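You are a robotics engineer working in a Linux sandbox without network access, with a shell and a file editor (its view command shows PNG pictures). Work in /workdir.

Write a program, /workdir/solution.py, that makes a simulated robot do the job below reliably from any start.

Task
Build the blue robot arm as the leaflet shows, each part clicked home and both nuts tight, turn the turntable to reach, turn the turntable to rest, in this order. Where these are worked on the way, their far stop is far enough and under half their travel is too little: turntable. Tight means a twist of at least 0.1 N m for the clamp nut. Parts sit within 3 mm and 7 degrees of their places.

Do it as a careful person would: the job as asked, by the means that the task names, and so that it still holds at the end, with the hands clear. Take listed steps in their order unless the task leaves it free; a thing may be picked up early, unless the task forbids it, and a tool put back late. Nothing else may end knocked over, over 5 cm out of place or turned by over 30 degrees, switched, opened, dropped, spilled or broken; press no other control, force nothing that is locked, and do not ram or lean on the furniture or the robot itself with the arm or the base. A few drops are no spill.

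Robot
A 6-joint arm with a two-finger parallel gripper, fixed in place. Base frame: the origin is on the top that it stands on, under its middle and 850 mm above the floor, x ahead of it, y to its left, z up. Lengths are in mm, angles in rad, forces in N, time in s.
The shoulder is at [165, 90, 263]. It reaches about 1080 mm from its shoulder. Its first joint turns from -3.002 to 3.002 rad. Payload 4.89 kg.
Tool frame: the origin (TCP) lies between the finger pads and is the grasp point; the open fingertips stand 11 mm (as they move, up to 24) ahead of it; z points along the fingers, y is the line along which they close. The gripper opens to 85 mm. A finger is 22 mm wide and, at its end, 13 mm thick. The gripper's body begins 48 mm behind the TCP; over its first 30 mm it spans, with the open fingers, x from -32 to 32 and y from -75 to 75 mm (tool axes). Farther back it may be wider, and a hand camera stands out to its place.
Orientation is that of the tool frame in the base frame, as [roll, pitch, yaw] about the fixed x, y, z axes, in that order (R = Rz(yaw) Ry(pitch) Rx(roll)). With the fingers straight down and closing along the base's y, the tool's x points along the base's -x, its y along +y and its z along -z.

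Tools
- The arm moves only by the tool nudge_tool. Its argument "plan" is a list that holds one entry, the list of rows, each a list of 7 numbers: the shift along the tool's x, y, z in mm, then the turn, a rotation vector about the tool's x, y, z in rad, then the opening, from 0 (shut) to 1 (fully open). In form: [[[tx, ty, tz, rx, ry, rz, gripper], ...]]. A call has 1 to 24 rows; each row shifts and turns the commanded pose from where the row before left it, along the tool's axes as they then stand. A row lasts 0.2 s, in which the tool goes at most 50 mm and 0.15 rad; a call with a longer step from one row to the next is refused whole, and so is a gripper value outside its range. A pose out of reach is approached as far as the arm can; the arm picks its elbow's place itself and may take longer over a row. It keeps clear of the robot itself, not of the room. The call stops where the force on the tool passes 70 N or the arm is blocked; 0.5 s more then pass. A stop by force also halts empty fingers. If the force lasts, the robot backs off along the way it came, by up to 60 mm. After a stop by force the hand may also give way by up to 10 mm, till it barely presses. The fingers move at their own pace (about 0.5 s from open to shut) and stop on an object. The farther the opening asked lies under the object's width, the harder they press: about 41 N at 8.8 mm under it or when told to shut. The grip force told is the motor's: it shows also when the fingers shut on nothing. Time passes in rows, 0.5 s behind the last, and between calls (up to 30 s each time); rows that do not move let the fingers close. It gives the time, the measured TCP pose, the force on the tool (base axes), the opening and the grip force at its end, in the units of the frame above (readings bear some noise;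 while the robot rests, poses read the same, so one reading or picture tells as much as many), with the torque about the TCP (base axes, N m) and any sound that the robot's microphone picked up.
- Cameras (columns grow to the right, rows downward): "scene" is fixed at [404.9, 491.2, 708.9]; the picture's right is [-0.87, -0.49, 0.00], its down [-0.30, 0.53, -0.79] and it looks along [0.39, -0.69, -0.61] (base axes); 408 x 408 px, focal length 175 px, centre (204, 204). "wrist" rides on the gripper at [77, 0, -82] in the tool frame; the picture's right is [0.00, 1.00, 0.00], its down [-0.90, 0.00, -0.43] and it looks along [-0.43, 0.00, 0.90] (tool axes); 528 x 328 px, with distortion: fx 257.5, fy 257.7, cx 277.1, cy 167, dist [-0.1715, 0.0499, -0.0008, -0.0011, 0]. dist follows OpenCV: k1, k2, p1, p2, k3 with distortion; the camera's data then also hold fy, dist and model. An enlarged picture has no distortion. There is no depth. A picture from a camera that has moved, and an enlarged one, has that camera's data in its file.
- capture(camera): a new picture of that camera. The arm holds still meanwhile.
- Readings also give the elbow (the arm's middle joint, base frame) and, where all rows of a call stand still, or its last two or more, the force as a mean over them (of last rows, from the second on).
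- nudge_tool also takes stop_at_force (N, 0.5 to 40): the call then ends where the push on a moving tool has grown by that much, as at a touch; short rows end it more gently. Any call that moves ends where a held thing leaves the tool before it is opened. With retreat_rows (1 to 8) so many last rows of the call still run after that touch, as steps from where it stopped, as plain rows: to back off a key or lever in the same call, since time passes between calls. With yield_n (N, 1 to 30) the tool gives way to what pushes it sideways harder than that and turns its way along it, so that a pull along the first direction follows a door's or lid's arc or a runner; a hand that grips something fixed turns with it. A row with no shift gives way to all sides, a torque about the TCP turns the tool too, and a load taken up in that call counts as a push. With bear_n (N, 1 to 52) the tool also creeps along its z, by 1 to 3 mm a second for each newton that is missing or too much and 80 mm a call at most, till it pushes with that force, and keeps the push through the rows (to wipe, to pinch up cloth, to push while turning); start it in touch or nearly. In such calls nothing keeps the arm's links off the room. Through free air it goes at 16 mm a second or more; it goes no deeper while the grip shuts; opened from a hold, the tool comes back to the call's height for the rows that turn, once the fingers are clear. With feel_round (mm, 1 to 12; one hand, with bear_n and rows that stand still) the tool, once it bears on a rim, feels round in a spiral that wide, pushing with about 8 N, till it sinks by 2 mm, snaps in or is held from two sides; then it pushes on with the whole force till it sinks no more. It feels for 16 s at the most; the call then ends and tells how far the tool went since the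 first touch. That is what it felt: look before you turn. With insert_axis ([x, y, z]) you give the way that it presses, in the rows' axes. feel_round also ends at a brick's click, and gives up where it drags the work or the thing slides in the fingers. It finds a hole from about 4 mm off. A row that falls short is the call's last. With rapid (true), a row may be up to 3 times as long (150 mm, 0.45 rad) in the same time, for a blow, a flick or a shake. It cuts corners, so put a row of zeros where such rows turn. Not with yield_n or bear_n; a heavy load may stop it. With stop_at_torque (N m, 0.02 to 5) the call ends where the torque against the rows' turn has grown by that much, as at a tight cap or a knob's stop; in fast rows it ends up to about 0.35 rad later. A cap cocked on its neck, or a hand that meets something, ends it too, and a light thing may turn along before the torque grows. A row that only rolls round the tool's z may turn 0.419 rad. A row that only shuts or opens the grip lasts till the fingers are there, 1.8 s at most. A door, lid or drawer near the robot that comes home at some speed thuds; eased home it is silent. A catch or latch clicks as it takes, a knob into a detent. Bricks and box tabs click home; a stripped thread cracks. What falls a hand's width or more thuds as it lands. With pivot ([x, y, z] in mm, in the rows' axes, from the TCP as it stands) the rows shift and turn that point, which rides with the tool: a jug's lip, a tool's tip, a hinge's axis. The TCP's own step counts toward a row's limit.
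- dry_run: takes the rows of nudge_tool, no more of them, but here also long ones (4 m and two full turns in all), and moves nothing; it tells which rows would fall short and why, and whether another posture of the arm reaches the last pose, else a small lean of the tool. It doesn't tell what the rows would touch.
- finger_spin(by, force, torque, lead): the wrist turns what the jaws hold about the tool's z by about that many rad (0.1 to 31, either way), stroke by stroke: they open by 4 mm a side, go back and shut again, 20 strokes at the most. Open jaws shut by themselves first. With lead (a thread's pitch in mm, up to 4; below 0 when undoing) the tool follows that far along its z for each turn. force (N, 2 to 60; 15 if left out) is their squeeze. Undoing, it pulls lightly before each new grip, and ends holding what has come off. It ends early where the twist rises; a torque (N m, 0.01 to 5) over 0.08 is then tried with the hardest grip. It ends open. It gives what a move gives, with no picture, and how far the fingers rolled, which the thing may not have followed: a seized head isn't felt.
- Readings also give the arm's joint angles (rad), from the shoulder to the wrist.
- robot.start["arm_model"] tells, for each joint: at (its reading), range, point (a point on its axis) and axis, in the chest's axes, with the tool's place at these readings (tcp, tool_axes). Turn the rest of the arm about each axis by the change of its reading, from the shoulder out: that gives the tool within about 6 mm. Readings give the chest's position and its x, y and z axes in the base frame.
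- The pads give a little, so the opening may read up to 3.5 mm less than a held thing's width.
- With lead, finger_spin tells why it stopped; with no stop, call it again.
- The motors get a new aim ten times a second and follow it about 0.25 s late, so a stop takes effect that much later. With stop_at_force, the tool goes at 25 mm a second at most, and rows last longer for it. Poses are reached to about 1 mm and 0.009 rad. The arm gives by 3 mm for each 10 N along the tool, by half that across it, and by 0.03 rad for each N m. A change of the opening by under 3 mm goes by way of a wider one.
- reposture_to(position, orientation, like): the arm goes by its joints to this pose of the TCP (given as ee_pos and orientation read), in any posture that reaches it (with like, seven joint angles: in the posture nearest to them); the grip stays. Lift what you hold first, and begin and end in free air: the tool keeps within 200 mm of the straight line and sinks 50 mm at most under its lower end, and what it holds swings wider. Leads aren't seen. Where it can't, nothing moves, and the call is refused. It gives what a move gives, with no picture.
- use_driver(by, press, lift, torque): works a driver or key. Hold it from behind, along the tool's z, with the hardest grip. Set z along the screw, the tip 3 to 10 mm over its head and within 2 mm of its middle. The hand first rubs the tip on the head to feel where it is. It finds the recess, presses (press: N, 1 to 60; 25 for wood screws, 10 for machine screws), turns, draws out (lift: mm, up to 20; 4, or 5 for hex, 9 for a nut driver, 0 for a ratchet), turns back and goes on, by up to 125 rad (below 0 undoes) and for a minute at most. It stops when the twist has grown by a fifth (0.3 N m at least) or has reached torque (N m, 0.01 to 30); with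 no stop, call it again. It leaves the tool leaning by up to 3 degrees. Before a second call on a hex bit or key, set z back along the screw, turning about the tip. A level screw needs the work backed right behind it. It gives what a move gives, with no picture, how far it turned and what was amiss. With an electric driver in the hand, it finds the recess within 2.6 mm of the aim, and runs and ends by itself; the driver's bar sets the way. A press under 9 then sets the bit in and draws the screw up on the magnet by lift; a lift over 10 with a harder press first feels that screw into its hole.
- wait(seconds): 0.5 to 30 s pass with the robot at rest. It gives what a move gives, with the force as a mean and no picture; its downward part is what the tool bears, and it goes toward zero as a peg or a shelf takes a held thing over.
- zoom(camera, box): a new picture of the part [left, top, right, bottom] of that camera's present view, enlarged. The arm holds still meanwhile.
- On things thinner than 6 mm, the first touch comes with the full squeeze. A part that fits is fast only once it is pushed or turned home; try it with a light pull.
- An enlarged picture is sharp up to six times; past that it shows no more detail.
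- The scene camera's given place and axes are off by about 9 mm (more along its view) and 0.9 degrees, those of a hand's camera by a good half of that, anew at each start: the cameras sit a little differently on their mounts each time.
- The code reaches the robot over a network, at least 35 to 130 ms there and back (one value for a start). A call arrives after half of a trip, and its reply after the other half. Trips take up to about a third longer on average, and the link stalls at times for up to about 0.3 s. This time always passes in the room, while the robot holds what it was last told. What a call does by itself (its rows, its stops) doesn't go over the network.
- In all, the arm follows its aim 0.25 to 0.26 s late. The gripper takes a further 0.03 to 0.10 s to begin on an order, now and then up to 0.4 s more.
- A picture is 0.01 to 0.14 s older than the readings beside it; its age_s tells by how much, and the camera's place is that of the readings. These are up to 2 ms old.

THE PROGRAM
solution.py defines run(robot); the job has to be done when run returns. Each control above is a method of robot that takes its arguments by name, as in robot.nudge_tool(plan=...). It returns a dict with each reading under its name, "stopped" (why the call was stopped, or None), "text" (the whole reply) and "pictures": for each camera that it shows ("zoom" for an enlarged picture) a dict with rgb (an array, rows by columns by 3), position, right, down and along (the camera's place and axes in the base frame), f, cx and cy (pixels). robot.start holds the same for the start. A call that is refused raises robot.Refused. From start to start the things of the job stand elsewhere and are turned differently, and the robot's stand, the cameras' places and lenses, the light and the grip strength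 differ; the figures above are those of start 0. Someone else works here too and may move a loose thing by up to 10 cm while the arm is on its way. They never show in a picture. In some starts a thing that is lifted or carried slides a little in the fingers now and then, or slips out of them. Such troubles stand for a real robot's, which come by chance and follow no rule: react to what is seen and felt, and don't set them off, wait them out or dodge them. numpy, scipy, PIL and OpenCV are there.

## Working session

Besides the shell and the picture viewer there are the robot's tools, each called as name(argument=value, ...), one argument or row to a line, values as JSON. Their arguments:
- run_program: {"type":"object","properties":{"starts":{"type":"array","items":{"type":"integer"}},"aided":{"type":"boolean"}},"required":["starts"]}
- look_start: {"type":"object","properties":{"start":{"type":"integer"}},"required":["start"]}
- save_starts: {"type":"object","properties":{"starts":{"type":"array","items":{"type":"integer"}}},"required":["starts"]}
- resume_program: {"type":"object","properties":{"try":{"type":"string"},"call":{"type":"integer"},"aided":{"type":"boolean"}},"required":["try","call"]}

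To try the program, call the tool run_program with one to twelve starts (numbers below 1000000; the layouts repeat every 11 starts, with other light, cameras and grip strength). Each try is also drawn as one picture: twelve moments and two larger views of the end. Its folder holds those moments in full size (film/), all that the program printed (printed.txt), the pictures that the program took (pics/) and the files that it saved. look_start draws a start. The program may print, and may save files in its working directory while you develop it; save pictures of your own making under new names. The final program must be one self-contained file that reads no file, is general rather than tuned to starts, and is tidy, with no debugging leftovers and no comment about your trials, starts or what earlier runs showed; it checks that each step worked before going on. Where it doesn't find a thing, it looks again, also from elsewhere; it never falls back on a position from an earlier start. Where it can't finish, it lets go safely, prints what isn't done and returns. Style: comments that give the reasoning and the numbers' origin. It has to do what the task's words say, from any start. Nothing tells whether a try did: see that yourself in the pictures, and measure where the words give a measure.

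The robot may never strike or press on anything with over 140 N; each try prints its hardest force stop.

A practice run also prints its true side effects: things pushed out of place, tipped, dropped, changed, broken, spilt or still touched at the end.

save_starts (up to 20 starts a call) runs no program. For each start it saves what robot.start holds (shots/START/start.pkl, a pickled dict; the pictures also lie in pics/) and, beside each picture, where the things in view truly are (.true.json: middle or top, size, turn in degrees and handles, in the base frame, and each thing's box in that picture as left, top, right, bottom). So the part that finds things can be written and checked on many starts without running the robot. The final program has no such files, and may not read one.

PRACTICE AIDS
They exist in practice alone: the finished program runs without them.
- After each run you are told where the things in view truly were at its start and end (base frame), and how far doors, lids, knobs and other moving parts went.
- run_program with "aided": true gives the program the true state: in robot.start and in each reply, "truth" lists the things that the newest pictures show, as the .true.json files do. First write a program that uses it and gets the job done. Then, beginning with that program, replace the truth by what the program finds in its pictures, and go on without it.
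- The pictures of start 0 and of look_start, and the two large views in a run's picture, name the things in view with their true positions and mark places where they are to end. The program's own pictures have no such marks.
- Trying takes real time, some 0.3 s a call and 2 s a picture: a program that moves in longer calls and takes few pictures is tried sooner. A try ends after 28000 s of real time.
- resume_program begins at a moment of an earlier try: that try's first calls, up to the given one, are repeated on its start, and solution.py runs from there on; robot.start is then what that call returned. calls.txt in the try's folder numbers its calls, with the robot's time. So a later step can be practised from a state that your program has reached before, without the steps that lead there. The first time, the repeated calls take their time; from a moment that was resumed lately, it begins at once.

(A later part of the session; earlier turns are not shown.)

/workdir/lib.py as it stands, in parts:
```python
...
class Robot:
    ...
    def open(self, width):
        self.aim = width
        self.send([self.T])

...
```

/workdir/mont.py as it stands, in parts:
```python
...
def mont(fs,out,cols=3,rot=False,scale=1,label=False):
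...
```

run_program(
  starts=[128,129,130,131,132,133,134,135,136,137,138,139],
)

```text
start 128: the program ran to its end; ended at 1564 s after 737 calls; force stops 0; side effects: none; picture: runs/042_start128/film.png
truly, at the start (base frame, mm): robot arm base middle [867.0, 200.0, 31.0], turned -3.0 degrees; clamp bar middle [858.0, 41.0, 9.0], turned -179.0 degrees; control board middle [965.0, 53.0, 10.0], turned 121.0 degrees; battery pack middle [619.0, -89.0, 18.0], turned 79.0 degrees; shoulder servo middle [519.0, 128.0, 19.0], turned 85.0 degrees; clamp nut middle [798.0, 4.0, 15.0], turned 179.0 degrees; upper arm middle [421.0, 69.0, 27.0], turned 110.0 degrees; elbow servo middle [358.0, -35.0, 18.0], turned -103.0 degrees; servo clip middle [555.0, -46.0, 21.0], turned 121.0 degrees; forearm middle [719.0, -85.0, 28.0], turned -164.0 degrees; claw plate middle [712.0, 56.0, 19.0], turned 3.0 degrees; claw servo middle [459.0, -100.0, 15.0], turned -61.0 degrees; claw finger middle [722.0, 0.0, 14.0], turned 179.0 degrees; claw finger middle [604.0, 105.0, 10.0], turned -167.0 degrees; turntable middle [851.0, 204.0, 68.0], turned to 0.0 degrees (shut 0.0, open 120.0); robot arm leaflet middle [562.0, 409.0, 133.0], turned -1.0 degrees
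truly, at the end (base frame, mm): robot arm base middle [866.0, 201.0, 31.0], turned -3.0 degrees; clamp bar middle [852.0, 217.0, 93.0], turned 177.0 degrees; control board middle [948.0, 174.0, 26.0], turned -3.0 degrees; battery pack middle [950.0, 228.0, 21.0], turned -3.0 degrees; shoulder servo middle [850.0, 203.0, 88.0], turned -3.0 degrees; clamp nut middle [817.0, 219.0, 104.0], turned -49.0 degrees; clamp nut middle [885.0, 216.0, 104.0], turned 163.0 degrees; upper arm middle [830.0, 196.0, 145.0], turned -3.0 degrees; elbow servo middle [827.0, 190.0, 209.0], turned -4.0 degrees; servo clip middle [828.0, 205.0, 199.0], turned 176.0 degrees; forearm middle [768.0, 176.0, 228.0], turned -3.0 degrees; claw plate middle [691.0, 180.0, 242.0], turned -3.0 degrees; claw servo middle [691.0, 180.0, 251.0], turned -2.0 degrees; claw finger middle [640.0, 200.0, 242.0], turned -3.0 degrees; claw finger middle [639.0, 166.0, 242.0], turned -3.0 degrees; turntable middle [851.0, 205.0, 68.0], turned to 0.0 degrees (shut 0.0, open 120.0)
truly, parts that move: turntable turns from 0 (shut) to 120 (open) degrees: 0 at the start, 0 to 120 on the way, 0 at the end; fifth-lowest-row far-right drawer slides from 0 (shut) to 118 (open) mm: 4 at the start, 4 to 4 on the way, 4 at the end; fourth-lowest-row far-right drawer slides from 0 (shut) to 118 (open) mm: 0 at the start, 0 to 0 on the way, 0 at the end; motors drawer slides from 0 (shut) to 118 (open) mm: 0 at the start, 0 to 0 on the way, 0 at the end
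claw plate: it no longer lies where it did
The arm is built, and was turned to REACH and to REST.

start 129: the program ran to its end; ended at 1346 s after 722 calls; force stops 0; side effects: none; picture: runs/042_start129/film.png
truly, at the start (base frame, mm): robot arm base middle [885.0, 205.0, 31.0], turned 0.0 degrees; clamp bar middle [562.0, -51.0, 12.0], turned -64.0 degrees; control board middle [877.0, 53.0, 18.0], turned 63.0 degrees; battery pack middle [962.0, 33.0, 15.0], turned 16.0 degrees; shoulder servo middle [575.0, 131.0, 19.0], turned 166.0 degrees; clamp nut middle [726.0, 52.0, 15.0], turned 46.0 degrees; clamp nut middle [995.0, 100.0, 7.0], turned -125.0 degrees; upper arm middle [685.0, 97.0, 27.0], turned -71.0 degrees; elbow servo middle [460.0, 131.0, 18.0], turned 163.0 degrees; servo clip middle [876.0, -69.0, 17.0], turned -112.0 degrees; forearm middle [429.0, -34.0, 20.0], turned -138.0 degrees; claw plate middle [1075.0, 20.0, 11.0], turned 25.0 degrees; claw finger middle [713.0, -58.0, 14.0], turned 0.0 degrees; claw finger middle [822.0, -67.0, 14.0], turned -114.0 degrees; turntable middle [869.0, 208.0, 68.0], turned to 0.0 degrees (shut 0.0, open 120.0); plywood parts board middle [710.0, 5.0, 12.0], turned 0.0 degrees
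truly, at the end (base frame, mm): robot arm base middle [884.0, 205.0, 31.0], turned 0.0 degrees; clamp bar middle [868.0, 222.0, 93.0], turned 0.0 degrees; control board middle [967.0, 184.0, 26.0], turned 0.0 degrees; battery pack middle [966.0, 238.0, 22.0], turned 0.0 degrees; shoulder servo middle [868.0, 207.0, 88.0], turned 0.0 degrees; clamp nut middle [834.0, 221.0, 104.0], turned 24.0 degrees; clamp nut middle [902.0, 221.0, 104.0], turned 155.0 degrees; upper arm middle [848.0, 198.0, 145.0], turned 0.0 degrees; elbow servo middle [846.0, 193.0, 209.0], turned 0.0 degrees; servo clip middle [846.0, 207.0, 199.0], turned 0.0 degrees; forearm middle [788.0, 176.0, 228.0], turned 0.0 degrees; claw plate middle [711.0, 176.0, 242.0], turned 0.0 degrees; claw servo middle [711.0, 176.0, 251.0], turned 0.0 degrees; claw finger middle [659.0, 193.0, 242.0], turned -1.0 degrees; claw finger middle [659.0, 159.0, 242.0], turned 0.0 degrees; turntable middle [868.0, 209.0, 68.0], turned to 0.0 degrees (shut 0.0, open 120.0)
truly, parts that move: turntable turns from 0 (shut) to 120 (open) degrees: 0 at the start, 0 to 120 on the way, 0 at the end; servo angle dial turns from -90 (shut) to 90 (open) degrees: -0 at the start, -0 to -0 on the way, -0 at the end; fifth-lowest-row far-right drawer slides from 0 (shut) to 118 (open) mm: 4 at the start, 4 to 4 on the way, 4 at the end
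The arm is built, and was turned to REACH and to REST.

start 130: the program ran to its end; ended at 1413 s after 715 calls; force stops 0; side effects: none; picture: runs/042_start130/film.png
truly, at the start (base frame, mm): robot arm base middle [885.0, 205.0, 31.0], turned 0.0 degrees; clamp bar middle [703.0, 108.0, 10.0], turned 70.0 degrees; control board middle [1037.0, 71.0, 10.0], turned 175.0 degrees; battery pack middle [889.0, -93.0, 17.0], turned 43.0 degrees; shoulder servo middle [500.0, -73.0, 27.0], turned 164.0 degrees; clamp nut middle [463.0, 123.0, 7.0], turned 25.0 degrees; clamp nut middle [411.0, -20.0, 7.0], turned 136.0 degrees; upper arm middle [444.0, 58.0, 23.0], turned -119.0 degrees; elbow servo middle [601.0, -9.0, 26.0], turned -5.0 degrees; servo clip middle [758.0, -104.0, 13.0], turned -172.0 degrees; forearm middle [596.0, -109.0, 10.0], turned 152.0 degrees; claw plate middle [863.0, 44.0, 19.0], turned 88.0 degrees; claw servo middle [816.0, 112.0, 15.0], turned 81.0 degrees; claw finger middle [756.0, -3.0, 14.0], turned 4.0 degrees; claw finger middle [994.0, -52.0, 6.0], turned 140.0 degrees; turntable middle [869.0, 208.0, 68.0], turned to 0.0 degrees (shut 0.0, open 120.0)
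truly, at the end (base frame, mm): robot arm base middle [884.0, 205.0, 31.0], turned 0.0 degrees; clamp bar middle [869.0, 221.0, 93.0], turned 0.0 degrees; control board middle [967.0, 183.0, 26.0], turned -1.0 degrees; battery pack middle [966.0, 237.0, 21.0], turned -1.0 degrees; shoulder servo middle [868.0, 207.0, 88.0], turned 0.0 degrees; clamp nut middle [834.0, 221.0, 104.0], turned 7.0 degrees; clamp nut middle [902.0, 221.0, 104.0], turned 135.0 degrees; upper arm middle [848.0, 198.0, 145.0], turned 0.0 degrees; elbow servo middle [846.0, 193.0, 209.0], turned 0.0 degrees; servo clip middle [846.0, 207.0, 199.0], turned 0.0 degrees; forearm middle [788.0, 174.0, 228.0], turned 1.0 degrees; claw plate middle [711.0, 172.0, 242.0], turned 1.0 degrees; claw servo middle [711.0, 172.0, 251.0], turned 1.0 degrees; claw finger middle [659.0, 189.0, 242.0], turned 0.0 degrees; claw finger middle [659.0, 154.0, 242.0], turned 1.0 degrees; turntable middle [868.0, 208.0, 68.0], turned to 0.0 degrees (shut 0.0, open 120.0)
truly, parts that move: turntable turns from 0 (shut) to 120 (open) degrees: 0 at the start, 0 to 120 on the way, 0 at the end
The arm is built, and was turned to REACH and to REST.

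start 131: the program ran to its end; ended at 1564 s after 825 calls; force stops 0; side effects: none; picture: runs/042_start131/film.png
truly, at the start (base frame, mm): robot arm base middle [885.0, 205.0, 31.0], turned 0.0 degrees; clamp bar middle [415.0, 101.0, 4.0], turned 61.0 degrees; control board middle [896.0, 52.0, 18.0], turned 88.0 degrees; battery pack middle [909.0, -60.0, 19.0], turned -65.0 degrees; shoulder servo middle [515.0, 112.0, 23.0], turned 102.0 degrees; clamp nut middle [618.0, 29.0, 15.0], turned 132.0 degrees; clamp nut middle [466.0, -59.0, 8.0], turned -84.0 degrees; upper arm middle [521.0, -11.0, 27.0], turned -45.0 degrees; elbow servo middle [419.0, -20.0, 18.0], turned -21.0 degrees; forearm middle [726.0, -52.0, 28.0], turned 55.0 degrees; claw plate middle [820.0, -14.0, 19.0], turned -100.0 degrees; claw servo middle [645.0, 125.0, 15.0], turned 156.0 degrees; turntable middle [869.0, 208.0, 68.0], turned to 0.0 degrees (shut 0.0, open 120.0); fifth-lowest-row far-left drawer middle [441.0, 619.0, 262.0], slid to 0.0 (shut 0.0, open 118.0); relays drawer middle [441.0, 619.0, 307.0], slid to 0.0 (shut 0.0, open 118.0); fourth-lowest-row far-left drawer middle [441.0, 619.0, 217.0], slid to 0.0 (shut 0.0, open 118.0)
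truly, at the end (base frame, mm): robot arm base middle [884.0, 206.0, 31.0], turned 0.0 degrees; clamp bar middle [868.0, 222.0, 93.0], turned 0.0 degrees; control board middle [967.0, 184.0, 26.0], turned 0.0 degrees; battery pack middle [966.0, 238.0, 21.0], turned 0.0 degrees; shoulder servo middle [868.0, 207.0, 88.0], turned 0.0 degrees; clamp nut middle [834.0, 221.0, 104.0], turned 114.0 degrees; clamp nut middle [902.0, 222.0, 104.0], turned 109.0 degrees; upper arm middle [848.0, 199.0, 145.0], turned 0.0 degrees; elbow servo middle [846.0, 193.0, 209.0], turned 0.0 degrees; servo clip middle [846.0, 208.0, 199.0], turned 180.0 degrees; forearm middle [788.0, 175.0, 228.0], turned 0.0 degrees; claw plate middle [711.0, 175.0, 242.0], turned 0.0 degrees; claw servo middle [711.0, 175.0, 251.0], turned 1.0 degrees; claw finger middle [659.0, 192.0, 242.0], turned 0.0 degrees; claw finger middle [659.0, 158.0, 242.0], turned 0.0 degrees; turntable middle [868.0, 209.0, 68.0], turned to 0.0 degrees (shut 0.0, open 120.0)
truly, parts that move: turntable turns from 0 (shut) to 120 (open) degrees: 0 at the start, 0 to 120 on the way, 0 at the end; fifth-lowest-row far-left drawer slides from 0 (shut) to 118 (open) mm: 0 at the start, 0 to 0 on the way, 0 at the end; relays drawer slides from 0 (shut) to 118 (open) mm: 0 at the start, 0 to 0 on the way, 0 at the end; fourth-lowest-row far-left drawer slides from 0 (shut) to 118 (open) mm: 0 at the start, 0 to 0 on the way, 0 at the end; boards drawer slides from 0 (shut) to 118 (open) mm: 0 at the start, 0 to 0 on the way, 0 at the end; proto drawer slides from 0 (shut) to 118 (open) mm: 0 at the start, 0 to 0 on the way, 0 at the end; fifth-lowest-row far-right drawer slides from 0 (shut) to 118 (open) mm: 4 at the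 start, 4 to 4 on the way, 4 at the end; sweep button slides from 0 (shut) to 3 (open) mm: -0 at the start, -0 to -0 on the way, -0 at the end
green claw finger: it no longer lies where it did
blue claw finger: as it is held now, the fingers would be in the way
blue claw finger: it slipped out of the fingers
The arm is built, and was turned to REACH and to REST.

start 132: the program ran to its end; ended at 1426 s after 711 calls; force stops 0; side effects: none; picture: runs/042_start132/film.png
truly, at the start (base frame, mm): robot arm base middle [885.0, 205.0, 31.0], turned 0.0 degrees; clamp bar middle [700.0, 71.0, 12.0], turned -3.0 degrees; control board middle [996.0, 20.0, 10.0], turned -62.0 degrees; battery pack middle [919.0, -79.0, 19.0], turned 81.0 degrees; shoulder servo middle [604.0, 106.0, 24.0], turned -144.0 degrees; clamp nut middle [1074.0, -26.0, 7.0], turned -64.0 degrees; clamp nut middle [541.0, 5.0, 15.0], turned 59.0 degrees; upper arm middle [486.0, 73.0, 25.0], turned 153.0 degrees; elbow servo middle [601.0, -9.0, 26.0], turned -5.0 degrees; servo clip middle [467.0, -48.0, 17.0], turned 9.0 degrees; forearm middle [661.0, -100.0, 20.0], turned 179.0 degrees; claw plate middle [812.0, 56.0, 19.0], turned 3.0 degrees; claw servo middle [707.0, 113.0, 15.0], turned -156.0 degrees; claw finger middle [809.0, -78.0, 14.0], turned 131.0 degrees; claw finger middle [744.0, -17.0, 14.0], turned -4.0 degrees; turntable middle [869.0, 208.0, 68.0], turned to 0.0 degrees (shut 0.0, open 120.0)
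truly, at the end (base frame, mm): robot arm base middle [884.0, 205.0, 31.0], turned 0.0 degrees; clamp bar middle [868.0, 221.0, 93.0], turned 1.0 degrees; control board middle [967.0, 184.0, 26.0], turned 0.0 degrees; battery pack middle [966.0, 238.0, 22.0], turned 0.0 degrees; shoulder servo middle [868.0, 207.0, 88.0], turned 0.0 degrees; clamp nut middle [902.0, 221.0, 104.0], turned -165.0 degrees; clamp nut middle [834.0, 221.0, 104.0], turned 48.0 degrees; upper arm middle [848.0, 198.0, 145.0], turned 0.0 degrees; elbow servo middle [846.0, 193.0, 209.0], turned 0.0 degrees; servo clip middle [846.0, 207.0, 199.0], turned 180.0 degrees; forearm middle [788.0, 176.0, 228.0], turned 0.0 degrees; claw plate middle [711.0, 176.0, 242.0], turned 0.0 degrees; claw servo middle [711.0, 176.0, 252.0], turned -1.0 degrees; claw finger middle [659.0, 193.0, 242.0], turned 0.0 degrees; claw finger middle [659.0, 159.0, 242.0], turned 0.0 degrees; turntable middle [868.0, 208.0, 68.0], turned to 0.0 degrees (shut 0.0, open 120.0)
truly, parts that move: turntable turns from 0 (shut) to 120 (open) degrees: 0 at the start, 0 to 120 on the way, 0 at the end
The arm is built, and was turned to REACH and to REST.

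start 133: the program ran to its end; ended at 1393 s after 739 calls; force stops 0; side effects: none; picture: runs/042_start133/film.png
truly, at the start (base frame, mm): robot arm base middle [771.0, -481.0, 31.0], turned -45.0 degrees; clamp bar middle [785.0, -751.0, 4.0], turned -66.0 degrees; control board middle [737.0, -609.0, 10.0], turned 165.0 degrees; battery pack middle [565.0, -559.0, 19.0], turned 1.0 degrees; shoulder servo middle [486.0, -330.0, 24.0], turned -15.0 degrees; clamp nut middle [645.0, -616.0, 15.0], turned 176.0 degrees; clamp nut middle [482.0, -534.0, 15.0], turned 172.0 degrees; upper arm middle [317.0, -308.0, 19.0], turned -70.0 degrees; elbow servo middle [363.0, -204.0, 18.0], turned 167.0 degrees; servo clip middle [268.0, -263.0, 13.0], turned -83.0 degrees; forearm middle [380.0, -513.0, 26.0], turned 157.0 degrees; claw plate middle [563.0, -437.0, 19.0], turned 170.0 degrees; claw servo middle [473.0, -621.0, 15.0], turned -166.0 degrees; claw finger middle [359.0, -365.0, 14.0], turned 122.0 degrees; claw finger middle [605.0, -666.0, 14.0], turned -110.0 degrees; turntable middle [762.0, -467.0, 68.0], turned to 0.0 degrees (shut 0.0, open 120.0)
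truly, at the end (base frame, mm): robot arm base middle [771.0, -480.0, 31.0], turned -45.0 degrees; clamp bar middle [771.0, -458.0, 93.0], turned -45.0 degrees; control board middle [814.0, -554.0, 26.0], turned -45.0 degrees; battery pack middle [851.0, -515.0, 22.0], turned -45.0 degrees; shoulder servo middle [760.0, -468.0, 88.0], turned -45.0 degrees; clamp nut middle [746.0, -434.0, 104.0], turned -175.0 degrees; clamp nut middle [795.0, -482.0, 104.0], turned 156.0 degrees; upper arm middle [740.0, -460.0, 145.0], turned -45.0 degrees; elbow servo middle [735.0, -462.0, 209.0], turned -45.0 degrees; servo clip middle [745.0, -452.0, 199.0], turned -45.0 degrees; forearm middle [681.0, -434.0, 228.0], turned -45.0 degrees; claw plate middle [626.0, -380.0, 242.0], turned -45.0 degrees; claw servo middle [626.0, -380.0, 251.0], turned -45.0 degrees; claw finger middle [602.0, -331.0, 242.0], turned -46.0 degrees; claw finger middle [577.0, -355.0, 242.0], turned -44.0 degrees; turntable middle [761.0, -467.0, 68.0], turned to 0.0 degrees (shut 0.0, open 120.0)
truly, parts that move: turntable turns from 0 (shut) to 120 (open) degrees: 0 at the start, 0 to 120 on the way, 0 at the end
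servo clip: it no longer lies where it did
The arm is built, and was turned to REACH and to REST.

start 134: the program ran to its end; ended at 1278 s after 678 calls; force stops 0; side effects: none; picture: runs/042_start134/film.png
truly, at the start (base frame, mm): robot arm base middle [885.0, 205.0, 31.0], turned 0.0 degrees; clamp bar middle [447.0, -101.0, 4.0], turned -5.0 degrees; control board middle [914.0, 78.0, 18.0], turned -80.0 degrees; battery pack middle [861.0, -67.0, 19.0], turned 19.0 degrees; shoulder servo middle [426.0, 126.0, 19.0], turned 71.0 degrees; clamp nut middle [934.0, -23.0, 15.0], turned 81.0 degrees; clamp nut middle [592.0, -109.0, 7.0], turned -123.0 degrees; upper arm middle [521.0, 110.0, 23.0], turned 91.0 degrees; elbow servo middle [584.0, 62.0, 26.0], turned -168.0 degrees; servo clip middle [666.0, 127.0, 13.0], turned -2.0 degrees; forearm middle [505.0, -35.0, 28.0], turned -30.0 degrees; claw plate middle [830.0, 70.0, 19.0], turned 148.0 degrees; claw servo middle [683.0, 40.0, 23.0], turned 179.0 degrees; claw finger middle [696.0, -15.0, 14.0], turned 24.0 degrees; claw finger middle [735.0, 118.0, 11.0], turned 83.0 degrees; turntable middle [869.0, 208.0, 68.0], turned to 0.0 degrees (shut 0.0, open 120.0)
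truly, at the end (base frame, mm): robot arm base middle [884.0, 205.0, 31.0], turned 0.0 degrees; clamp bar middle [869.0, 222.0, 93.0], turned 0.0 degrees; control board middle [967.0, 184.0, 26.0], turned 0.0 degrees; battery pack middle [966.0, 238.0, 22.0], turned 0.0 degrees; shoulder servo middle [868.0, 207.0, 88.0], turned 0.0 degrees; clamp nut middle [902.0, 221.0, 104.0], turned 57.0 degrees; clamp nut middle [834.0, 221.0, 104.0], turned -76.0 degrees; upper arm middle [848.0, 198.0, 145.0], turned -1.0 degrees; elbow servo middle [846.0, 193.0, 209.0], turned 0.0 degrees; servo clip middle [846.0, 208.0, 199.0], turned -1.0 degrees; forearm middle [788.0, 176.0, 228.0], turned 0.0 degrees; claw plate middle [711.0, 176.0, 242.0], turned 0.0 degrees; claw servo middle [711.0, 176.0, 251.0], turned 0.0 degrees; claw finger middle [659.0, 194.0, 242.0], turned -1.0 degrees; claw finger middle [659.0, 160.0, 242.0], turned -1.0 degrees; turntable middle [868.0, 208.0, 68.0], turned to 0.0 degrees (shut 0.0, open 120.0)
truly, parts that move: turntable turns from 0 (shut) to 120 (open) degrees: 0 at the start, 0 to 120 on the way, 0 at the end
The arm is built, and was turned to REACH and to REST.

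start 135: the program ran to its end; ended at 1778 s after 915 calls; force stops 0; side effects: none; picture: runs/042_start135/film.png
truly, at the start (base frame, mm): robot arm base middle [771.0, -481.0, 31.0], turned -45.0 degrees; clamp bar middle [552.0, -410.0, 11.0], turned 29.0 degrees; control board middle [595.0, -583.0, 18.0], turned 61.0 degrees; battery pack middle [567.0, -658.0, 19.0], turned 131.0 degrees; shoulder servo middle [476.0, -607.0, 25.0], turned 137.0 degrees; clamp nut middle [533.0, -507.0, 15.0], turned 121.0 degrees; upper arm middle [352.0, -327.0, 25.0], turned -2.0 degrees; elbow servo middle [490.0, -346.0, 24.0], turned 173.0 degrees; servo clip middle [494.0, -472.0, 21.0], turned 35.0 degrees; forearm middle [372.0, -434.0, 28.0], turned 62.0 degrees; claw plate middle [835.0, -706.0, 11.0], turned 170.0 degrees; claw servo middle [614.0, -436.0, 15.0], turned -63.0 degrees; claw finger middle [735.0, -653.0, 6.0], turned -55.0 degrees; claw finger middle [664.0, -537.0, 14.0], turned 177.0 degrees; turntable middle [762.0, -467.0, 68.0], turned to 0.0 degrees (shut 0.0, open 120.0); small capacitor middle [727.0, 88.0, 261.0], turned -45.0 degrees
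truly, at the end (base frame, mm): robot arm base middle [771.0, -480.0, 31.0], turned -45.0 degrees; clamp bar middle [770.0, -457.0, 93.0], turned -45.0 degrees; control board middle [814.0, -554.0, 26.0], turned -45.0 degrees; battery pack middle [851.0, -515.0, 22.0], turned -45.0 degrees; shoulder servo middle [761.0, -467.0, 88.0], turned -45.0 degrees; clamp nut middle [747.0, -433.0, 104.0], turned 111.0 degrees; clamp nut middle [795.0, -481.0, 104.0], turned -29.0 degrees; upper arm middle [740.0, -459.0, 145.0], turned -45.0 degrees; elbow servo middle [735.0, -461.0, 209.0], turned -45.0 degrees; servo clip middle [745.0, -451.0, 199.0], turned 135.0 degrees; forearm middle [681.0, -433.0, 228.0], turned -45.0 degrees; claw plate middle [627.0, -379.0, 242.0], turned -45.0 degrees; claw servo middle [627.0, -379.0, 251.0], turned -45.0 degrees; claw finger middle [602.0, -330.0, 242.0], turned -45.0 degrees; claw finger middle [578.0, -354.0, 242.0], turned -45.0 degrees; turntable middle [762.0, -466.0, 68.0], turned to 0.0 degrees (shut 0.0, open 120.0)
truly, parts that move: turntable turns from 0 (shut) to 120 (open) degrees: 0 at the start, 0 to 120 on the way, 0 at the end; boards drawer slides from 0 (shut) to 118 (open) mm: 0 at the start, 0 to 0 on the way, 0 at the end; sweep button slides from 0 (shut) to 3 (open) mm: -0 at the start, -0 to -0 on the way, -0 at the end; fifth-lowest-row far-right drawer slides from 0 (shut) to 118 (open) mm: 4 at the start, 4 to 4 on the way, 4 at the end
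control board: no grip on it was found
control board: no grip on it was found
control board: no grip on it was found
control board: no grip on it was found
control board: no grip on it was found
The arm is built, and was turned to REACH and to REST.

start 136: the program ran to its end; ended at 1162 s after 635 calls; force stops 0; side effects: none; picture: runs/042_start136/film.png
truly, at the start (base frame, mm): robot arm base middle [885.0, 205.0, 31.0], turned 0.0 degrees; clamp bar middle [719.0, 1.0, 12.0], turned -143.0 degrees; control board middle [674.0, 128.0, 10.0], turned 13.0 degrees; battery pack middle [1052.0, -49.0, 11.0], turned -68.0 degrees; shoulder servo middle [811.0, -84.0, 27.0], turned -88.0 degrees; clamp nut middle [474.0, 12.0, 7.0], turned 162.0 degrees; upper arm middle [459.0, 78.0, 23.0], turned 79.0 degrees; elbow servo middle [418.0, 21.0, 18.0], turned -163.0 degrees; servo clip middle [568.0, -16.0, 21.0], turned -152.0 degrees; forearm middle [632.0, -118.0, 7.0], turned -165.0 degrees; claw plate middle [1022.0, 65.0, 11.0], turned -161.0 degrees; claw servo middle [803.0, 9.0, 23.0], turned 121.0 degrees; claw finger middle [848.0, 71.0, 14.0], turned 73.0 degrees; turntable middle [869.0, 208.0, 68.0], turned to 0.0 degrees (shut 0.0, open 120.0)
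truly, at the end (base frame, mm): robot arm base middle [885.0, 205.0, 31.0], turned 0.0 degrees; clamp bar middle [719.0, 1.0, 12.0], turned -143.0 degrees; control board middle [674.0, 128.0, 10.0], turned 13.0 degrees; battery pack middle [1166.0, -78.0, 11.0], turned -49.0 degrees; shoulder servo middle [811.0, -84.0, 27.0], turned -88.0 degrees; clamp nut middle [474.0, 12.0, 7.0], turned 162.0 degrees; clamp nut middle [748.0, -110.0, 7.0], turned -57.0 degrees; upper arm middle [459.0, 78.0, 23.0], turned 79.0 degrees; elbow servo middle [418.0, 21.0, 18.0], turned -163.0 degrees; servo clip middle [568.0, -16.0, 21.0], turned -152.0 degrees; forearm middle [632.0, -118.0, 7.0], turned -165.0 degrees; claw plate middle [1022.0, 65.0, 11.0], turned -161.0 degrees; claw servo middle [803.0, 9.0, 23.0], turned 121.0 degrees; claw finger middle [974.0, -27.0, 6.0], turned -7.0 degrees; claw finger middle [848.0, 71.0, 14.0], turned 73.0 degrees; turntable middle [869.0, 208.0, 68.0], turned to 0.0 degrees (shut 0.0, open 120.0)
truly, parts that move: turntable turns from 0 (shut) to 120 (open) degrees: 0 at the start, 0 to 0 on the way, 0 at the end; proto drawer slides from 0 (shut) to 118 (open) mm: 0 at the start, 0 to 0 on the way, 0 at the end; fifth-lowest-row far-right drawer slides from 0 (shut) to 118 (open) mm: 4 at the start, 4 to 4 on the way, 4 at the end; servo angle dial turns from -90 (shut) to 90 (open) degrees: -0 at the start, -0 to -0 on the way, -0 at the end
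battery pack: it no longer lies where it did
battery pack: the fingers shut to 57 mm on it, not to 52
battery pack: the fingers shut to 57 mm on it, not to 52
battery pack: the fingers shut to 56 mm on it, not to 52
battery pack: the fingers shut to 57 mm on it, not to 52
battery pack: the fingers shut to 55 mm on it, not to 52
battery pack: the fingers shut to 0 mm on it, not to 52
battery pack: no grip on it was found
battery pack: no grip on it was found
battery pack: no grip on it was found
battery pack: no grip on it was found
battery pack: no grip on it was found
battery pack: no grip on it was found
battery pack: no grip on it was found
Giving up: the battery pack could not be put in.
Not done: the battery pack is not in; the control board is not in; the shoulder servo is not in; the clamp bar is not in; the left clamp nut is not in; the right clamp nut is not in; the upper arm is not in; the elbow servo is not in; the servo clip is not in; the forearm is not in; the claw plate is not in; the claw servo is not in; the green claw finger is not in; the blue claw finger is not in; the turntable was not turned to REACH; the turntable was not turned back to REST.

start 137: the program ran to its end; ended at 1428 s after 702 calls; force stops 0; side effects: none; picture: runs/042_start137/film.png
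truly, at the start (base frame, mm): robot arm base middle [885.0, 205.0, 31.0], turned 0.0 degrees; clamp bar middle [1030.0, 37.0, 4.0], turned 98.0 degrees; control board middle [896.0, 52.0, 18.0], turned 88.0 degrees; battery pack middle [927.0, -17.0, 19.0], turned 38.0 degrees; shoulder servo middle [574.0, 106.0, 25.0], turned 32.0 degrees; clamp nut middle [859.0, -95.0, 7.0], turned -144.0 degrees; clamp nut middle [482.0, 123.0, 7.0], turned 177.0 degrees; upper arm middle [670.0, 117.0, 23.0], turned -54.0 degrees; elbow servo middle [700.0, -16.0, 26.0], turned -65.0 degrees; servo clip middle [447.0, 41.0, 13.0], turned -170.0 degrees; forearm middle [697.0, -97.0, 20.0], turned 175.0 degrees; claw plate middle [793.0, 76.0, 19.0], turned 163.0 degrees; claw finger middle [525.0, -13.0, 14.0], turned -70.0 degrees; claw finger middle [805.0, -52.0, 14.0], turned 0.0 degrees; turntable middle [869.0, 208.0, 68.0], turned to 0.0 degrees (shut 0.0, open 120.0)
truly, at the end (base frame, mm): robot arm base middle [884.0, 205.0, 31.0], turned 0.0 degrees; clamp bar middle [869.0, 222.0, 93.0], turned -180.0 degrees; control board middle [968.0, 184.0, 26.0], turned 0.0 degrees; battery pack middle [966.0, 238.0, 22.0], turned 0.0 degrees; shoulder servo middle [868.0, 207.0, 88.0], turned 0.0 degrees; clamp nut middle [902.0, 221.0, 104.0], turned -63.0 degrees; clamp nut middle [834.0, 221.0, 104.0], turned -174.0 degrees; upper arm middle [848.0, 198.0, 145.0], turned 1.0 degrees; elbow servo middle [846.0, 192.0, 209.0], turned 0.0 degrees; servo clip middle [846.0, 207.0, 199.0], turned 0.0 degrees; forearm middle [788.0, 175.0, 228.0], turned 0.0 degrees; claw plate middle [711.0, 175.0, 242.0], turned 0.0 degrees; claw servo middle [711.0, 175.0, 251.0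], turned 0.0 degrees; claw finger middle [659.0, 192.0, 242.0], turned 0.0 degrees; claw finger middle [659.0, 158.0, 242.0], turned 0.0 degrees; turntable middle [868.0, 208.0, 68.0], turned to 0.0 degrees (shut 0.0, open 120.0)
truly, parts that move: turntable turns from 0 (shut) to 120 (open) degrees: 0 at the start, 0 to 120 on the way, 0 at the end; servo angle dial turns from -90 (shut) to 90 (open) degrees: -0 at the start, -0 to -0 on the way, -0 at the end; proto drawer slides from 0 (shut) to 118 (open) mm: 0 at the start, 0 to 0 on the way, 0 at the end
The arm is built, and was turned to REACH and to REST.

start 138: the program ran to its end; ended at 1371 s after 678 calls; force stops 0; side effects: none; picture: runs/042_start138/film.png
truly, at the start (base frame, mm): robot arm base middle [959.0, 208.0, 31.0], turned -2.0 degrees; clamp bar middle [486.0, 129.0, 4.0], turned -40.0 degrees; control board middle [908.0, 88.0, 18.0], turned -145.0 degrees; battery pack middle [899.0, -88.0, 18.0], turned -49.0 degrees; shoulder servo middle [594.0, 83.0, 27.0], turned -51.0 degrees; clamp nut middle [516.0, 24.0, 15.0], turned 14.0 degrees; clamp nut middle [947.0, 29.0, 7.0], turned 97.0 degrees; upper arm middle [714.0, -48.0, 27.0], turned -24.0 degrees; elbow servo middle [437.0, 13.0, 18.0], turned 30.0 degrees; servo clip middle [410.0, -50.0, 13.0], turned 177.0 degrees; forearm middle [628.0, -50.0, 28.0], turned 176.0 degrees; claw plate middle [812.0, 52.0, 19.0], turned 90.0 degrees; claw finger middle [922.0, -21.0, 14.0], turned 7.0 degrees; claw finger middle [805.0, -52.0, 14.0], turned 0.0 degrees; turntable middle [943.0, 212.0, 68.0], turned to 0.0 degrees (shut 0.0, open 120.0); robot arm leaflet middle [702.0, 406.0, 133.0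], turned -1.0 degrees
truly, at the end (base frame, mm): robot arm base middle [915.0, 199.0, 31.0], turned -2.0 degrees; clamp bar middle [900.0, 216.0, 93.0], turned -2.0 degrees; control board middle [998.0, 175.0, 26.0], turned -2.0 degrees; battery pack middle [998.0, 228.0, 22.0], turned -2.0 degrees; shoulder servo middle [899.0, 201.0, 88.0], turned -2.0 degrees; clamp nut middle [866.0, 217.0, 104.0], turned -56.0 degrees; clamp nut middle [934.0, 215.0, 104.0], turned 78.0 degrees; upper arm middle [879.0, 193.0, 145.0], turned -3.0 degrees; elbow servo middle [877.0, 188.0, 209.0], turned -2.0 degrees; servo clip middle [878.0, 203.0, 199.0], turned -2.0 degrees; forearm middle [818.0, 173.0, 228.0], turned -2.0 degrees; claw plate middle [741.0, 175.0, 242.0], turned -2.0 degrees; claw servo middle [741.0, 175.0, 251.0], turned -2.0 degrees; claw finger middle [690.0, 194.0, 242.0], turned -2.0 degrees; claw finger middle [689.0, 160.0, 242.0], turned -2.0 degrees; turntable middle [899.0, 203.0, 68.0], turned to 0.0 degrees (shut 0.0, open 120.0)
truly, parts that move: turntable turns from 0 (shut) to 120 (open) degrees: 0 at the start, 0 to 120 on the way, 0 at the end; motors drawer slides from 0 (shut) to 118 (open) mm: 0 at the start, 0 to 0 on the way, 0 at the end
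The arm is built, and was turned to REACH and to REST.

start 139: the program ran to its end; ended at 2815 s after 1883 calls; force stops 0; side effects: none; picture: runs/042_start139/film.png
truly, at the start (base frame, mm): robot arm base middle [867.0, 200.0, 31.0], turned -3.0 degrees; clamp bar middle [858.0, 41.0, 9.0], turned -179.0 degrees; control board middle [965.0, 53.0, 10.0], turned 121.0 degrees; battery pack middle [619.0, -89.0, 18.0], turned 79.0 degrees; shoulder servo middle [519.0, 128.0, 19.0], turned 85.0 degrees; clamp nut middle [798.0, 4.0, 15.0], turned 179.0 degrees; upper arm middle [421.0, 69.0, 27.0], turned 110.0 degrees; elbow servo middle [358.0, -35.0, 18.0], turned -103.0 degrees; servo clip middle [555.0, -46.0, 21.0], turned 121.0 degrees; forearm middle [719.0, -85.0, 28.0], turned -164.0 degrees; claw plate middle [712.0, 56.0, 19.0], turned 3.0 degrees; claw servo middle [459.0, -100.0, 15.0], turned -61.0 degrees; claw finger middle [722.0, 0.0, 14.0], turned 179.0 degrees; claw finger middle [604.0, 105.0, 10.0], turned -167.0 degrees; turntable middle [851.0, 204.0, 68.0], turned to 0.0 degrees (shut 0.0, open 120.0); robot arm leaflet middle [562.0, 409.0, 133.0], turned -1.0 degrees
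truly, at the end (base frame, mm): robot arm base middle [867.0, 200.0, 31.0], turned -4.0 degrees; clamp bar middle [852.0, 216.0, 93.0], turned 176.0 degrees; control board middle [948.0, 173.0, 26.0], turned -4.0 degrees; battery pack middle [951.0, 227.0, 22.0], turned -4.0 degrees; shoulder servo middle [851.0, 203.0, 88.0], turned -3.0 degrees; clamp nut middle [817.0, 219.0, 104.0], turned 100.0 degrees; clamp nut middle [798.0, 4.0, 15.0], turned 179.0 degrees; upper arm middle [421.0, 69.0, 27.0], turned 110.0 degrees; elbow servo middle [358.0, -35.0, 18.0], turned -103.0 degrees; servo clip middle [555.0, -46.0, 21.0], turned 121.0 degrees; forearm middle [719.0, -85.0, 28.0], turned -164.0 degrees; claw plate middle [712.0, 56.0, 19.0], turned 3.0 degrees; claw servo middle [459.0, -100.0, 15.0], turned -61.0 degrees; claw finger middle [722.0, 0.0, 14.0], turned 179.0 degrees; claw finger middle [604.0, 105.0, 10.0], turned -167.0 degrees; turntable middle [851.0, 204.0, 68.0], turned to 0.0 degrees (shut 0.0, open 120.0)
truly, parts that move: turntable turns from 0 (shut) to 120 (open) degrees: 0 at the start, 0 to 0 on the way, 0 at the end; wire drawer slides from 0 (shut) to 118 (open) mm: 0 at the start, 0 to 0 on the way, 0 at the end; servo horn turns from -92 (shut) to 92 (open) degrees: -0 at the start, -0 to -0 on the way, -0 at the end; servo tester switch turns from -12 (shut) to 12 (open) degrees: -12 at the start, -12 to -12 on the way, -12 at the end
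left clamp nut: it slipped out of the fingers
left clamp nut: it fell off its stud
Giving up: the left clamp nut was not found.
Not done: the left clamp nut is not in; the right clamp nut is not in; the upper arm is not in; the elbow servo is not in; the servo clip is not in; the forearm is not in; the claw plate is not in; the claw servo is not in; the green claw finger is not in; the blue claw finger is not in; the turntable was not turned to REACH; the turntable was not turned back to REST.
```

```bash
cd /workdir; grep -n "finger_spin" runs/042_start139/calls.txt; ls runs/042_start139/pics | wc -l; ls runs/042_start139/pics | head -5; N=$(grep finger_spin runs/042_start139/calls.txt | head -1 | cut -d' ' -f1); sed -n "$((N-45)),$((N+22))p" runs/042_start139/calls.txt | xargs; cat mont.py
```

```text
297:297 502.1 s finger_spin
1158
000_scene.json
000_scene.png
000_wrist.json
000_wrist.png
005_zoom.json
252 396.3 s nudge_tool 253 397.9 s nudge_tool 254 399.6 s nudge_tool 255 401.0 s nudge_tool 256 402.4 s nudge_tool 257 403.8 s nudge_tool 258 405.3 s nudge_tool 259 406.1 s nudge_tool 260 407.2 s wait 261 407.3 s zoom 262 410.0 s nudge_tool 263 411.1 s nudge_tool 264 412.5 s nudge_tool 265 413.7 s nudge_tool 266 417.3 s nudge_tool 267 418.5 s nudge_tool 268 419.6 s wait 269 419.7 s zoom 270 421.4 s nudge_tool 271 422.5 s wait 272 422.6 s zoom 273 426.7 s nudge_tool 274 429.3 s nudge_tool 275 430.1 s nudge_tool 276 431.2 s wait 277 431.4 s zoom 278 432.4 s nudge_tool 279 433.2 s nudge_tool 280 434.0 s nudge_tool 281 435.8 s nudge_tool 282 436.6 s nudge_tool 283 437.6 s nudge_tool 284 438.9 s nudge_tool 285 440.4 s nudge_tool 286 442.0 s nudge_tool 287 442.8 s nudge_tool 288 445.4 s nudge_tool 289 446.5 s wait 290 446.6 s zoom 291 447.9 s nudge_tool 292 448.8 s nudge_tool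 293 449.6 s nudge_tool 294 450.4 s nudge_tool 295 451.2 s nudge_tool 296 453.0 s nudge_tool 297 502.1 s finger_spin 298 503.1 s nudge_tool 299 504.5 s nudge_tool 300 506.1 s nudge_tool 301 507.4 s nudge_tool 302 508.5 s wait 303 508.6 s zoom 304 510.4 s nudge_tool 305 511.5 s wait 306 511.6 s zoom 307 514.3 s nudge_tool 308 515.4 s wait 309 515.5 s zoom 310 519.1 s nudge_tool 311 520.2 s nudge_tool 312 521.3 s wait 313 521.4 s zoom 314 527.3 s nudge_tool 315 528.4 s wait 316 528.5 s zoom 317 532.0 s nudge_tool 318 533.1 s wait 319 533.2 s zoom
import sys,cv2,numpy as np
def mont(fs,out,cols=3,rot=False,scale=1,label=False):
    ims=[cv2.imread(f) if isinstance(f,str) else f for f in fs]
    if rot: ims=[i[::-1,::-1] for i in ims]
    h=max(i.shape[0] for i in ims);w=max(i.shape[1] for i in ims)
    ims=[cv2.copyMakeBorder(np.ascontiguousarray(i),0,h-i.shape[0],0,w-i.shape[1],cv2.BORDER_CONSTANT) for i in ims]
    if scale!=1: ims=[cv2.resize(i,None,fx=scale,fy=scale,interpolation=cv2.INTER_CUBIC if scale>1 else cv2.INTER_AREA) for i in ims]
    if label:
        for i,f in zip(ims,fs): cv2.putText(i,f.split('/')[-1][:-4] if isinstance(f,str) else '',(3,14),0,0.5,(0,255,255),1)
    while len(ims)%cols: ims.append(ims[0]*0)
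    cv2.imwrite(out,np.vstack([np.hstack(ims[i:i+cols]) for i in range(0,len(ims),cols)]))
if __name__=='__main__':
    mont(sys.argv[4:],sys.argv[1],int(sys.argv[2]),scale=float(sys.argv[3]),label=True)
```

```bash
cd /workdir && ./mk.sh x_log.py && sed -n 283,298p src/h_job.py
```

```text
        G, width = grasps.G[step.g], grasps.width[step.g]
        self.travel(drawn_back(step.T @ G, APPROACH), width + step.room)
        view = arm.look(part.middle, part.size)
        blockers = bench.things(but=[part])
        T, support = fit(part.solid, part.T, [view], (4, 2, 1.5), blockers, (4, 4, 0.05, 0.004, 0.004, 0.1))
        far, turned = gap(T, part.T, part.solid.centre)
        if support < 0.6 * FAIR or far > 3 or (turned > 0.08 and not part.threaded):
            raise Moved("it no longer lies where it did")
        loose = 1, 1, 0.05, 0.004, 0.004, 1e-3 if part.threaded else 0.03
        T, _ = fit(part.solid, part.T, views + [view], (1.5, 1), blockers, loose)
        part.T = T @ inv(part.T) @ step.T
        goal = part.T @ G
        arm.settle(drawn_back(goal, 20), within=(0.6, 0.008))
        if arm.move(goal, step=4, stop_at_force=6) and gap(arm.T, goal)[0] > 0.7:
            arm.move(goal, stop_at_force=6)
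        if gap(arm.T, goal)[0] > 2.5:
```

```bash
cd /workdir && d=runs/042_start139/pics; ls $d | grep png | awk -F_ '$1>=240 && $1<=325' | xargs; python3 mont.py m.png 3 0.8 $(ls $d/*.png | awk -F/ '{split($4,a,"_"); if (a[1]+0>=260 && a[1]+0<=318) print}' | head -9); grep -h "finger" runs/041_start11[6-9]/log.txt | grep -v "==" | grep -v "claw" | cut -c1-330 | head -8; grep -l "nothing" runs/0*/log.txt | head
```

```text
240_zoom.png 254_zoom.png 257_zoom.png 260_zoom.png 263_zoom.png 267_zoom.png 270_zoom.png 275_zoom.png 293_zoom.png 302_zoom.png 305_zoom.png 310_zoom.png 324_zoom.png
 449      finger {} [866.5 216.6 127.6] F [ 0.3 -0.3 -0.2] w26.1 ['fingers rolled: 18.151', 'strokes: 7']
 526      finger {} [866.1 216.2 124.2] F [ 0.1 -0.6  0. ] w25.5 ['fingers rolled: 19.548', 'strokes: 9', 'stopped: the twist at the wrist rose to the torque asked for']
 581      finger {} [865.7 216.5 123.7] F [ 0.5 -0.4 -0.7] w25.6 ['fingers rolled: 6.004', 'strokes: 7']
 745      finger {} [933.3 214.6 129. ] F [-0.5  0.2 -0.6] w25.8 ['fingers rolled: 21.293', 'strokes: 8']
 813      finger {} [933.8 214.9 127.7] F [-0.8 -0.1  0.4] w25.4 ['fingers rolled: 15.97', 'strokes: 8', 'stopped: the twist at the wrist rose to the torque asked for']
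 857      finger {} [933.  214.1 127.5] F [-0.6 -0.9  0.8] w25.4 ['fingers rolled: 6.004', 'strokes: 5']
 443      finger {} [818.1 219.8 127.2] F [0.8 0.  0.6] w25.8 ['fingers rolled: 18.151', 'strokes: 7']
 522      finger {} [816.4 218.9 124. ] F [ 0.1 -0.6 -0.3] w25.8 ['fingers rolled: 19.094', 'strokes: 9', 'stopped: the twist at the wrist rose to the torque asked for']
runs/018_start2/log.txt
runs/018_start8/log.txt
```

View /workdir/m.png

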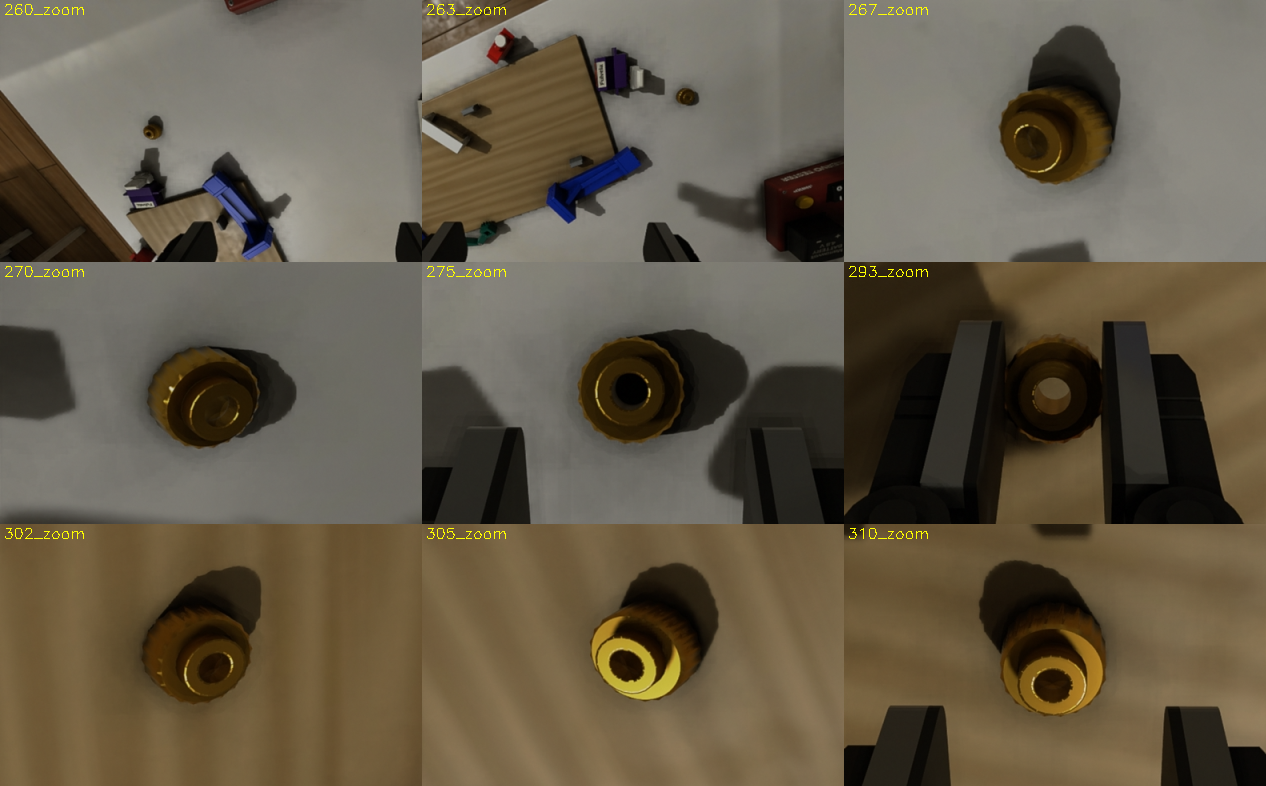

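```bash
cd /workdir && cat > pm.py <<'EOF'
import sys,glob,os
from mont import mont
import cv2
d,a,b=sys.argv[1],int(sys.argv[2]),int(sys.argv[3]); n=int(sys.argv[4]) if len(sys.argv)>4 else 9
z=[int(l.split()[0]) for l in open(d+'/calls.txt') if l.split()[-1]=='zoom']
p=sorted(glob.glob(d+'/pics/*_zoom.png'),key=lambda f:int(os.path.basename(f).split('_')[0]))
print(len(z),len(p))
ims=[]
for c,f in zip(z,p):
    if a<=c<=b:
        i=cv2.imread(f); cv2.putText(i,'call %d %s'%(c,os.path.basename(f)[:4]),(3,16),0,.6,(0,255,255),1); ims.append(i)
mont(ims[:n],'m.png',3,scale=.8)
EOF
python3 pm.py runs/042_start139 270 330; grep -h -B3 -A3 "nothing" runs/018_start2/log.txt runs/018_start8/log.txt | cut -c1-260 | head -24
```

```text
577 577
 277   regard kept 0.42 free 0.45 [ 0.1 -0.1  0.1][ 0.  -0.4  0. ] 
 277   track 0.54 [-0.1 -0.1  0. ][0.  0.  0.1] angle -0.3 ['o20']
 284      nudge_ {'stop_at_force': 3} h=4.9 F [ 0.3 -0.4  0.7] w16.8 ['stopped in row 6: force']
 303      finger {} [833.3 220.8 129.8] F [-1.4 -0.6  0.6] w0.0 ['heard: thud', 'fingers rolled: 2.443', 'strokes: 2', 'stopped: the grip shut on nothing']
 306      finger {} [833.3 220.8 129.8] F [ 0.2  0.2 -0.5] w0.0 ['fingers rolled: 0.0', 'strokes: 0', 'stopped: the jaws are shut, and hold nothing']
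 308      finger {} [833.3 220.8 129.8] F [ 0.2 -0.2 -0.2] w0.0 ['fingers rolled: 0.0', 'strokes: 0', 'stopped: the jaws are shut, and hold nothing']
 310      finger {} [833.3 220.8 129.8] F [0.3 0.4 0. ] w0.0 ['fingers rolled: 0.0', 'strokes: 0', 'stopped: the jaws are shut, and hold nothing']
 312      finger {} [833.3 220.8 129.8] F [-0.3  0.9  0.5] w0.0 ['fingers rolled: 0.0', 'strokes: 0', 'stopped: the jaws are shut, and hold nothing']
 314      finger {} [833.3 220.8 129.8] F [-0.2 -0.4 -0.7] w0.0 ['fingers rolled: 0.0', 'strokes: 0', 'stopped: the jaws are shut, and hold nothing']
 317   SETBACK it did not come tight
 317 == left clamp nut  rt 594 cpu 106
 320   examine 0.02 [836.6 220.1 102.1][ 0.3  1.2 -0.6] moved 0.9 0.01 ['o21', 'o22']
--
 290   regard kept 0.16 free 0.43 [-0.3  0.1 -1.6][-0.1  1.  -0. ] SLIP 0.43 [-0.7  0.1 -1.6][-0.1  1.  -0. ]
 290   track 0.52 [ 0.2 -0.1  0. ][ 0.   0.  -0.1] angle -0.4 ['o20']
 298      nudge_ {'stop_at_force': 3} h=3.3 F [-1.4  0.5  0.1] w17.0 ['stopped in row 6: force']
 316      finger {} [832.  220.3 129.2] F [-0.4  0.5 -1.1] w0.1 ['fingers rolled: 2.443', 'strokes: 2', 'stopped: the grip shut on nothing']
 318      finger {} [832.  220.3 129.2] F [-0.1 -0.8 -0.3] w0.1 ['fingers rolled: 0.0', 'strokes: 0', 'stopped: the jaws are shut, and hold nothing']
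 321      finger {} [832.  220.3 129.2] F [-0.8  0.3 -0.4] w0.1 ['fingers rolled: 0.0', 'strokes: 0', 'stopped: the jaws are shut, and hold nothing']
 323      finger {} [832.  220.3 129.2] F [-0.5 -0.4  0.5] w0.1 ['fingers rolled: 0.0', 'strokes: 0', 'stopped: the jaws are shut, and hold nothing']
 325      finger {} [832.  220.3 129.2] F [ 0.4  0.  -0.6] w0.1 ['fingers rolled: 0.0', 'strokes: 0', 'stopped: the jaws are shut, and hold nothing']
 327      finger {} [832.  220.3 129.2] F [ 1.  -0.5 -0.7] w0.1 ['fingers rolled: 0.0', 'strokes: 0', 'stopped: the jaws are shut, and hold nothing']
 330   SETBACK it did not come tight
 331 == left clamp nut  rt 644 cpu 129
```

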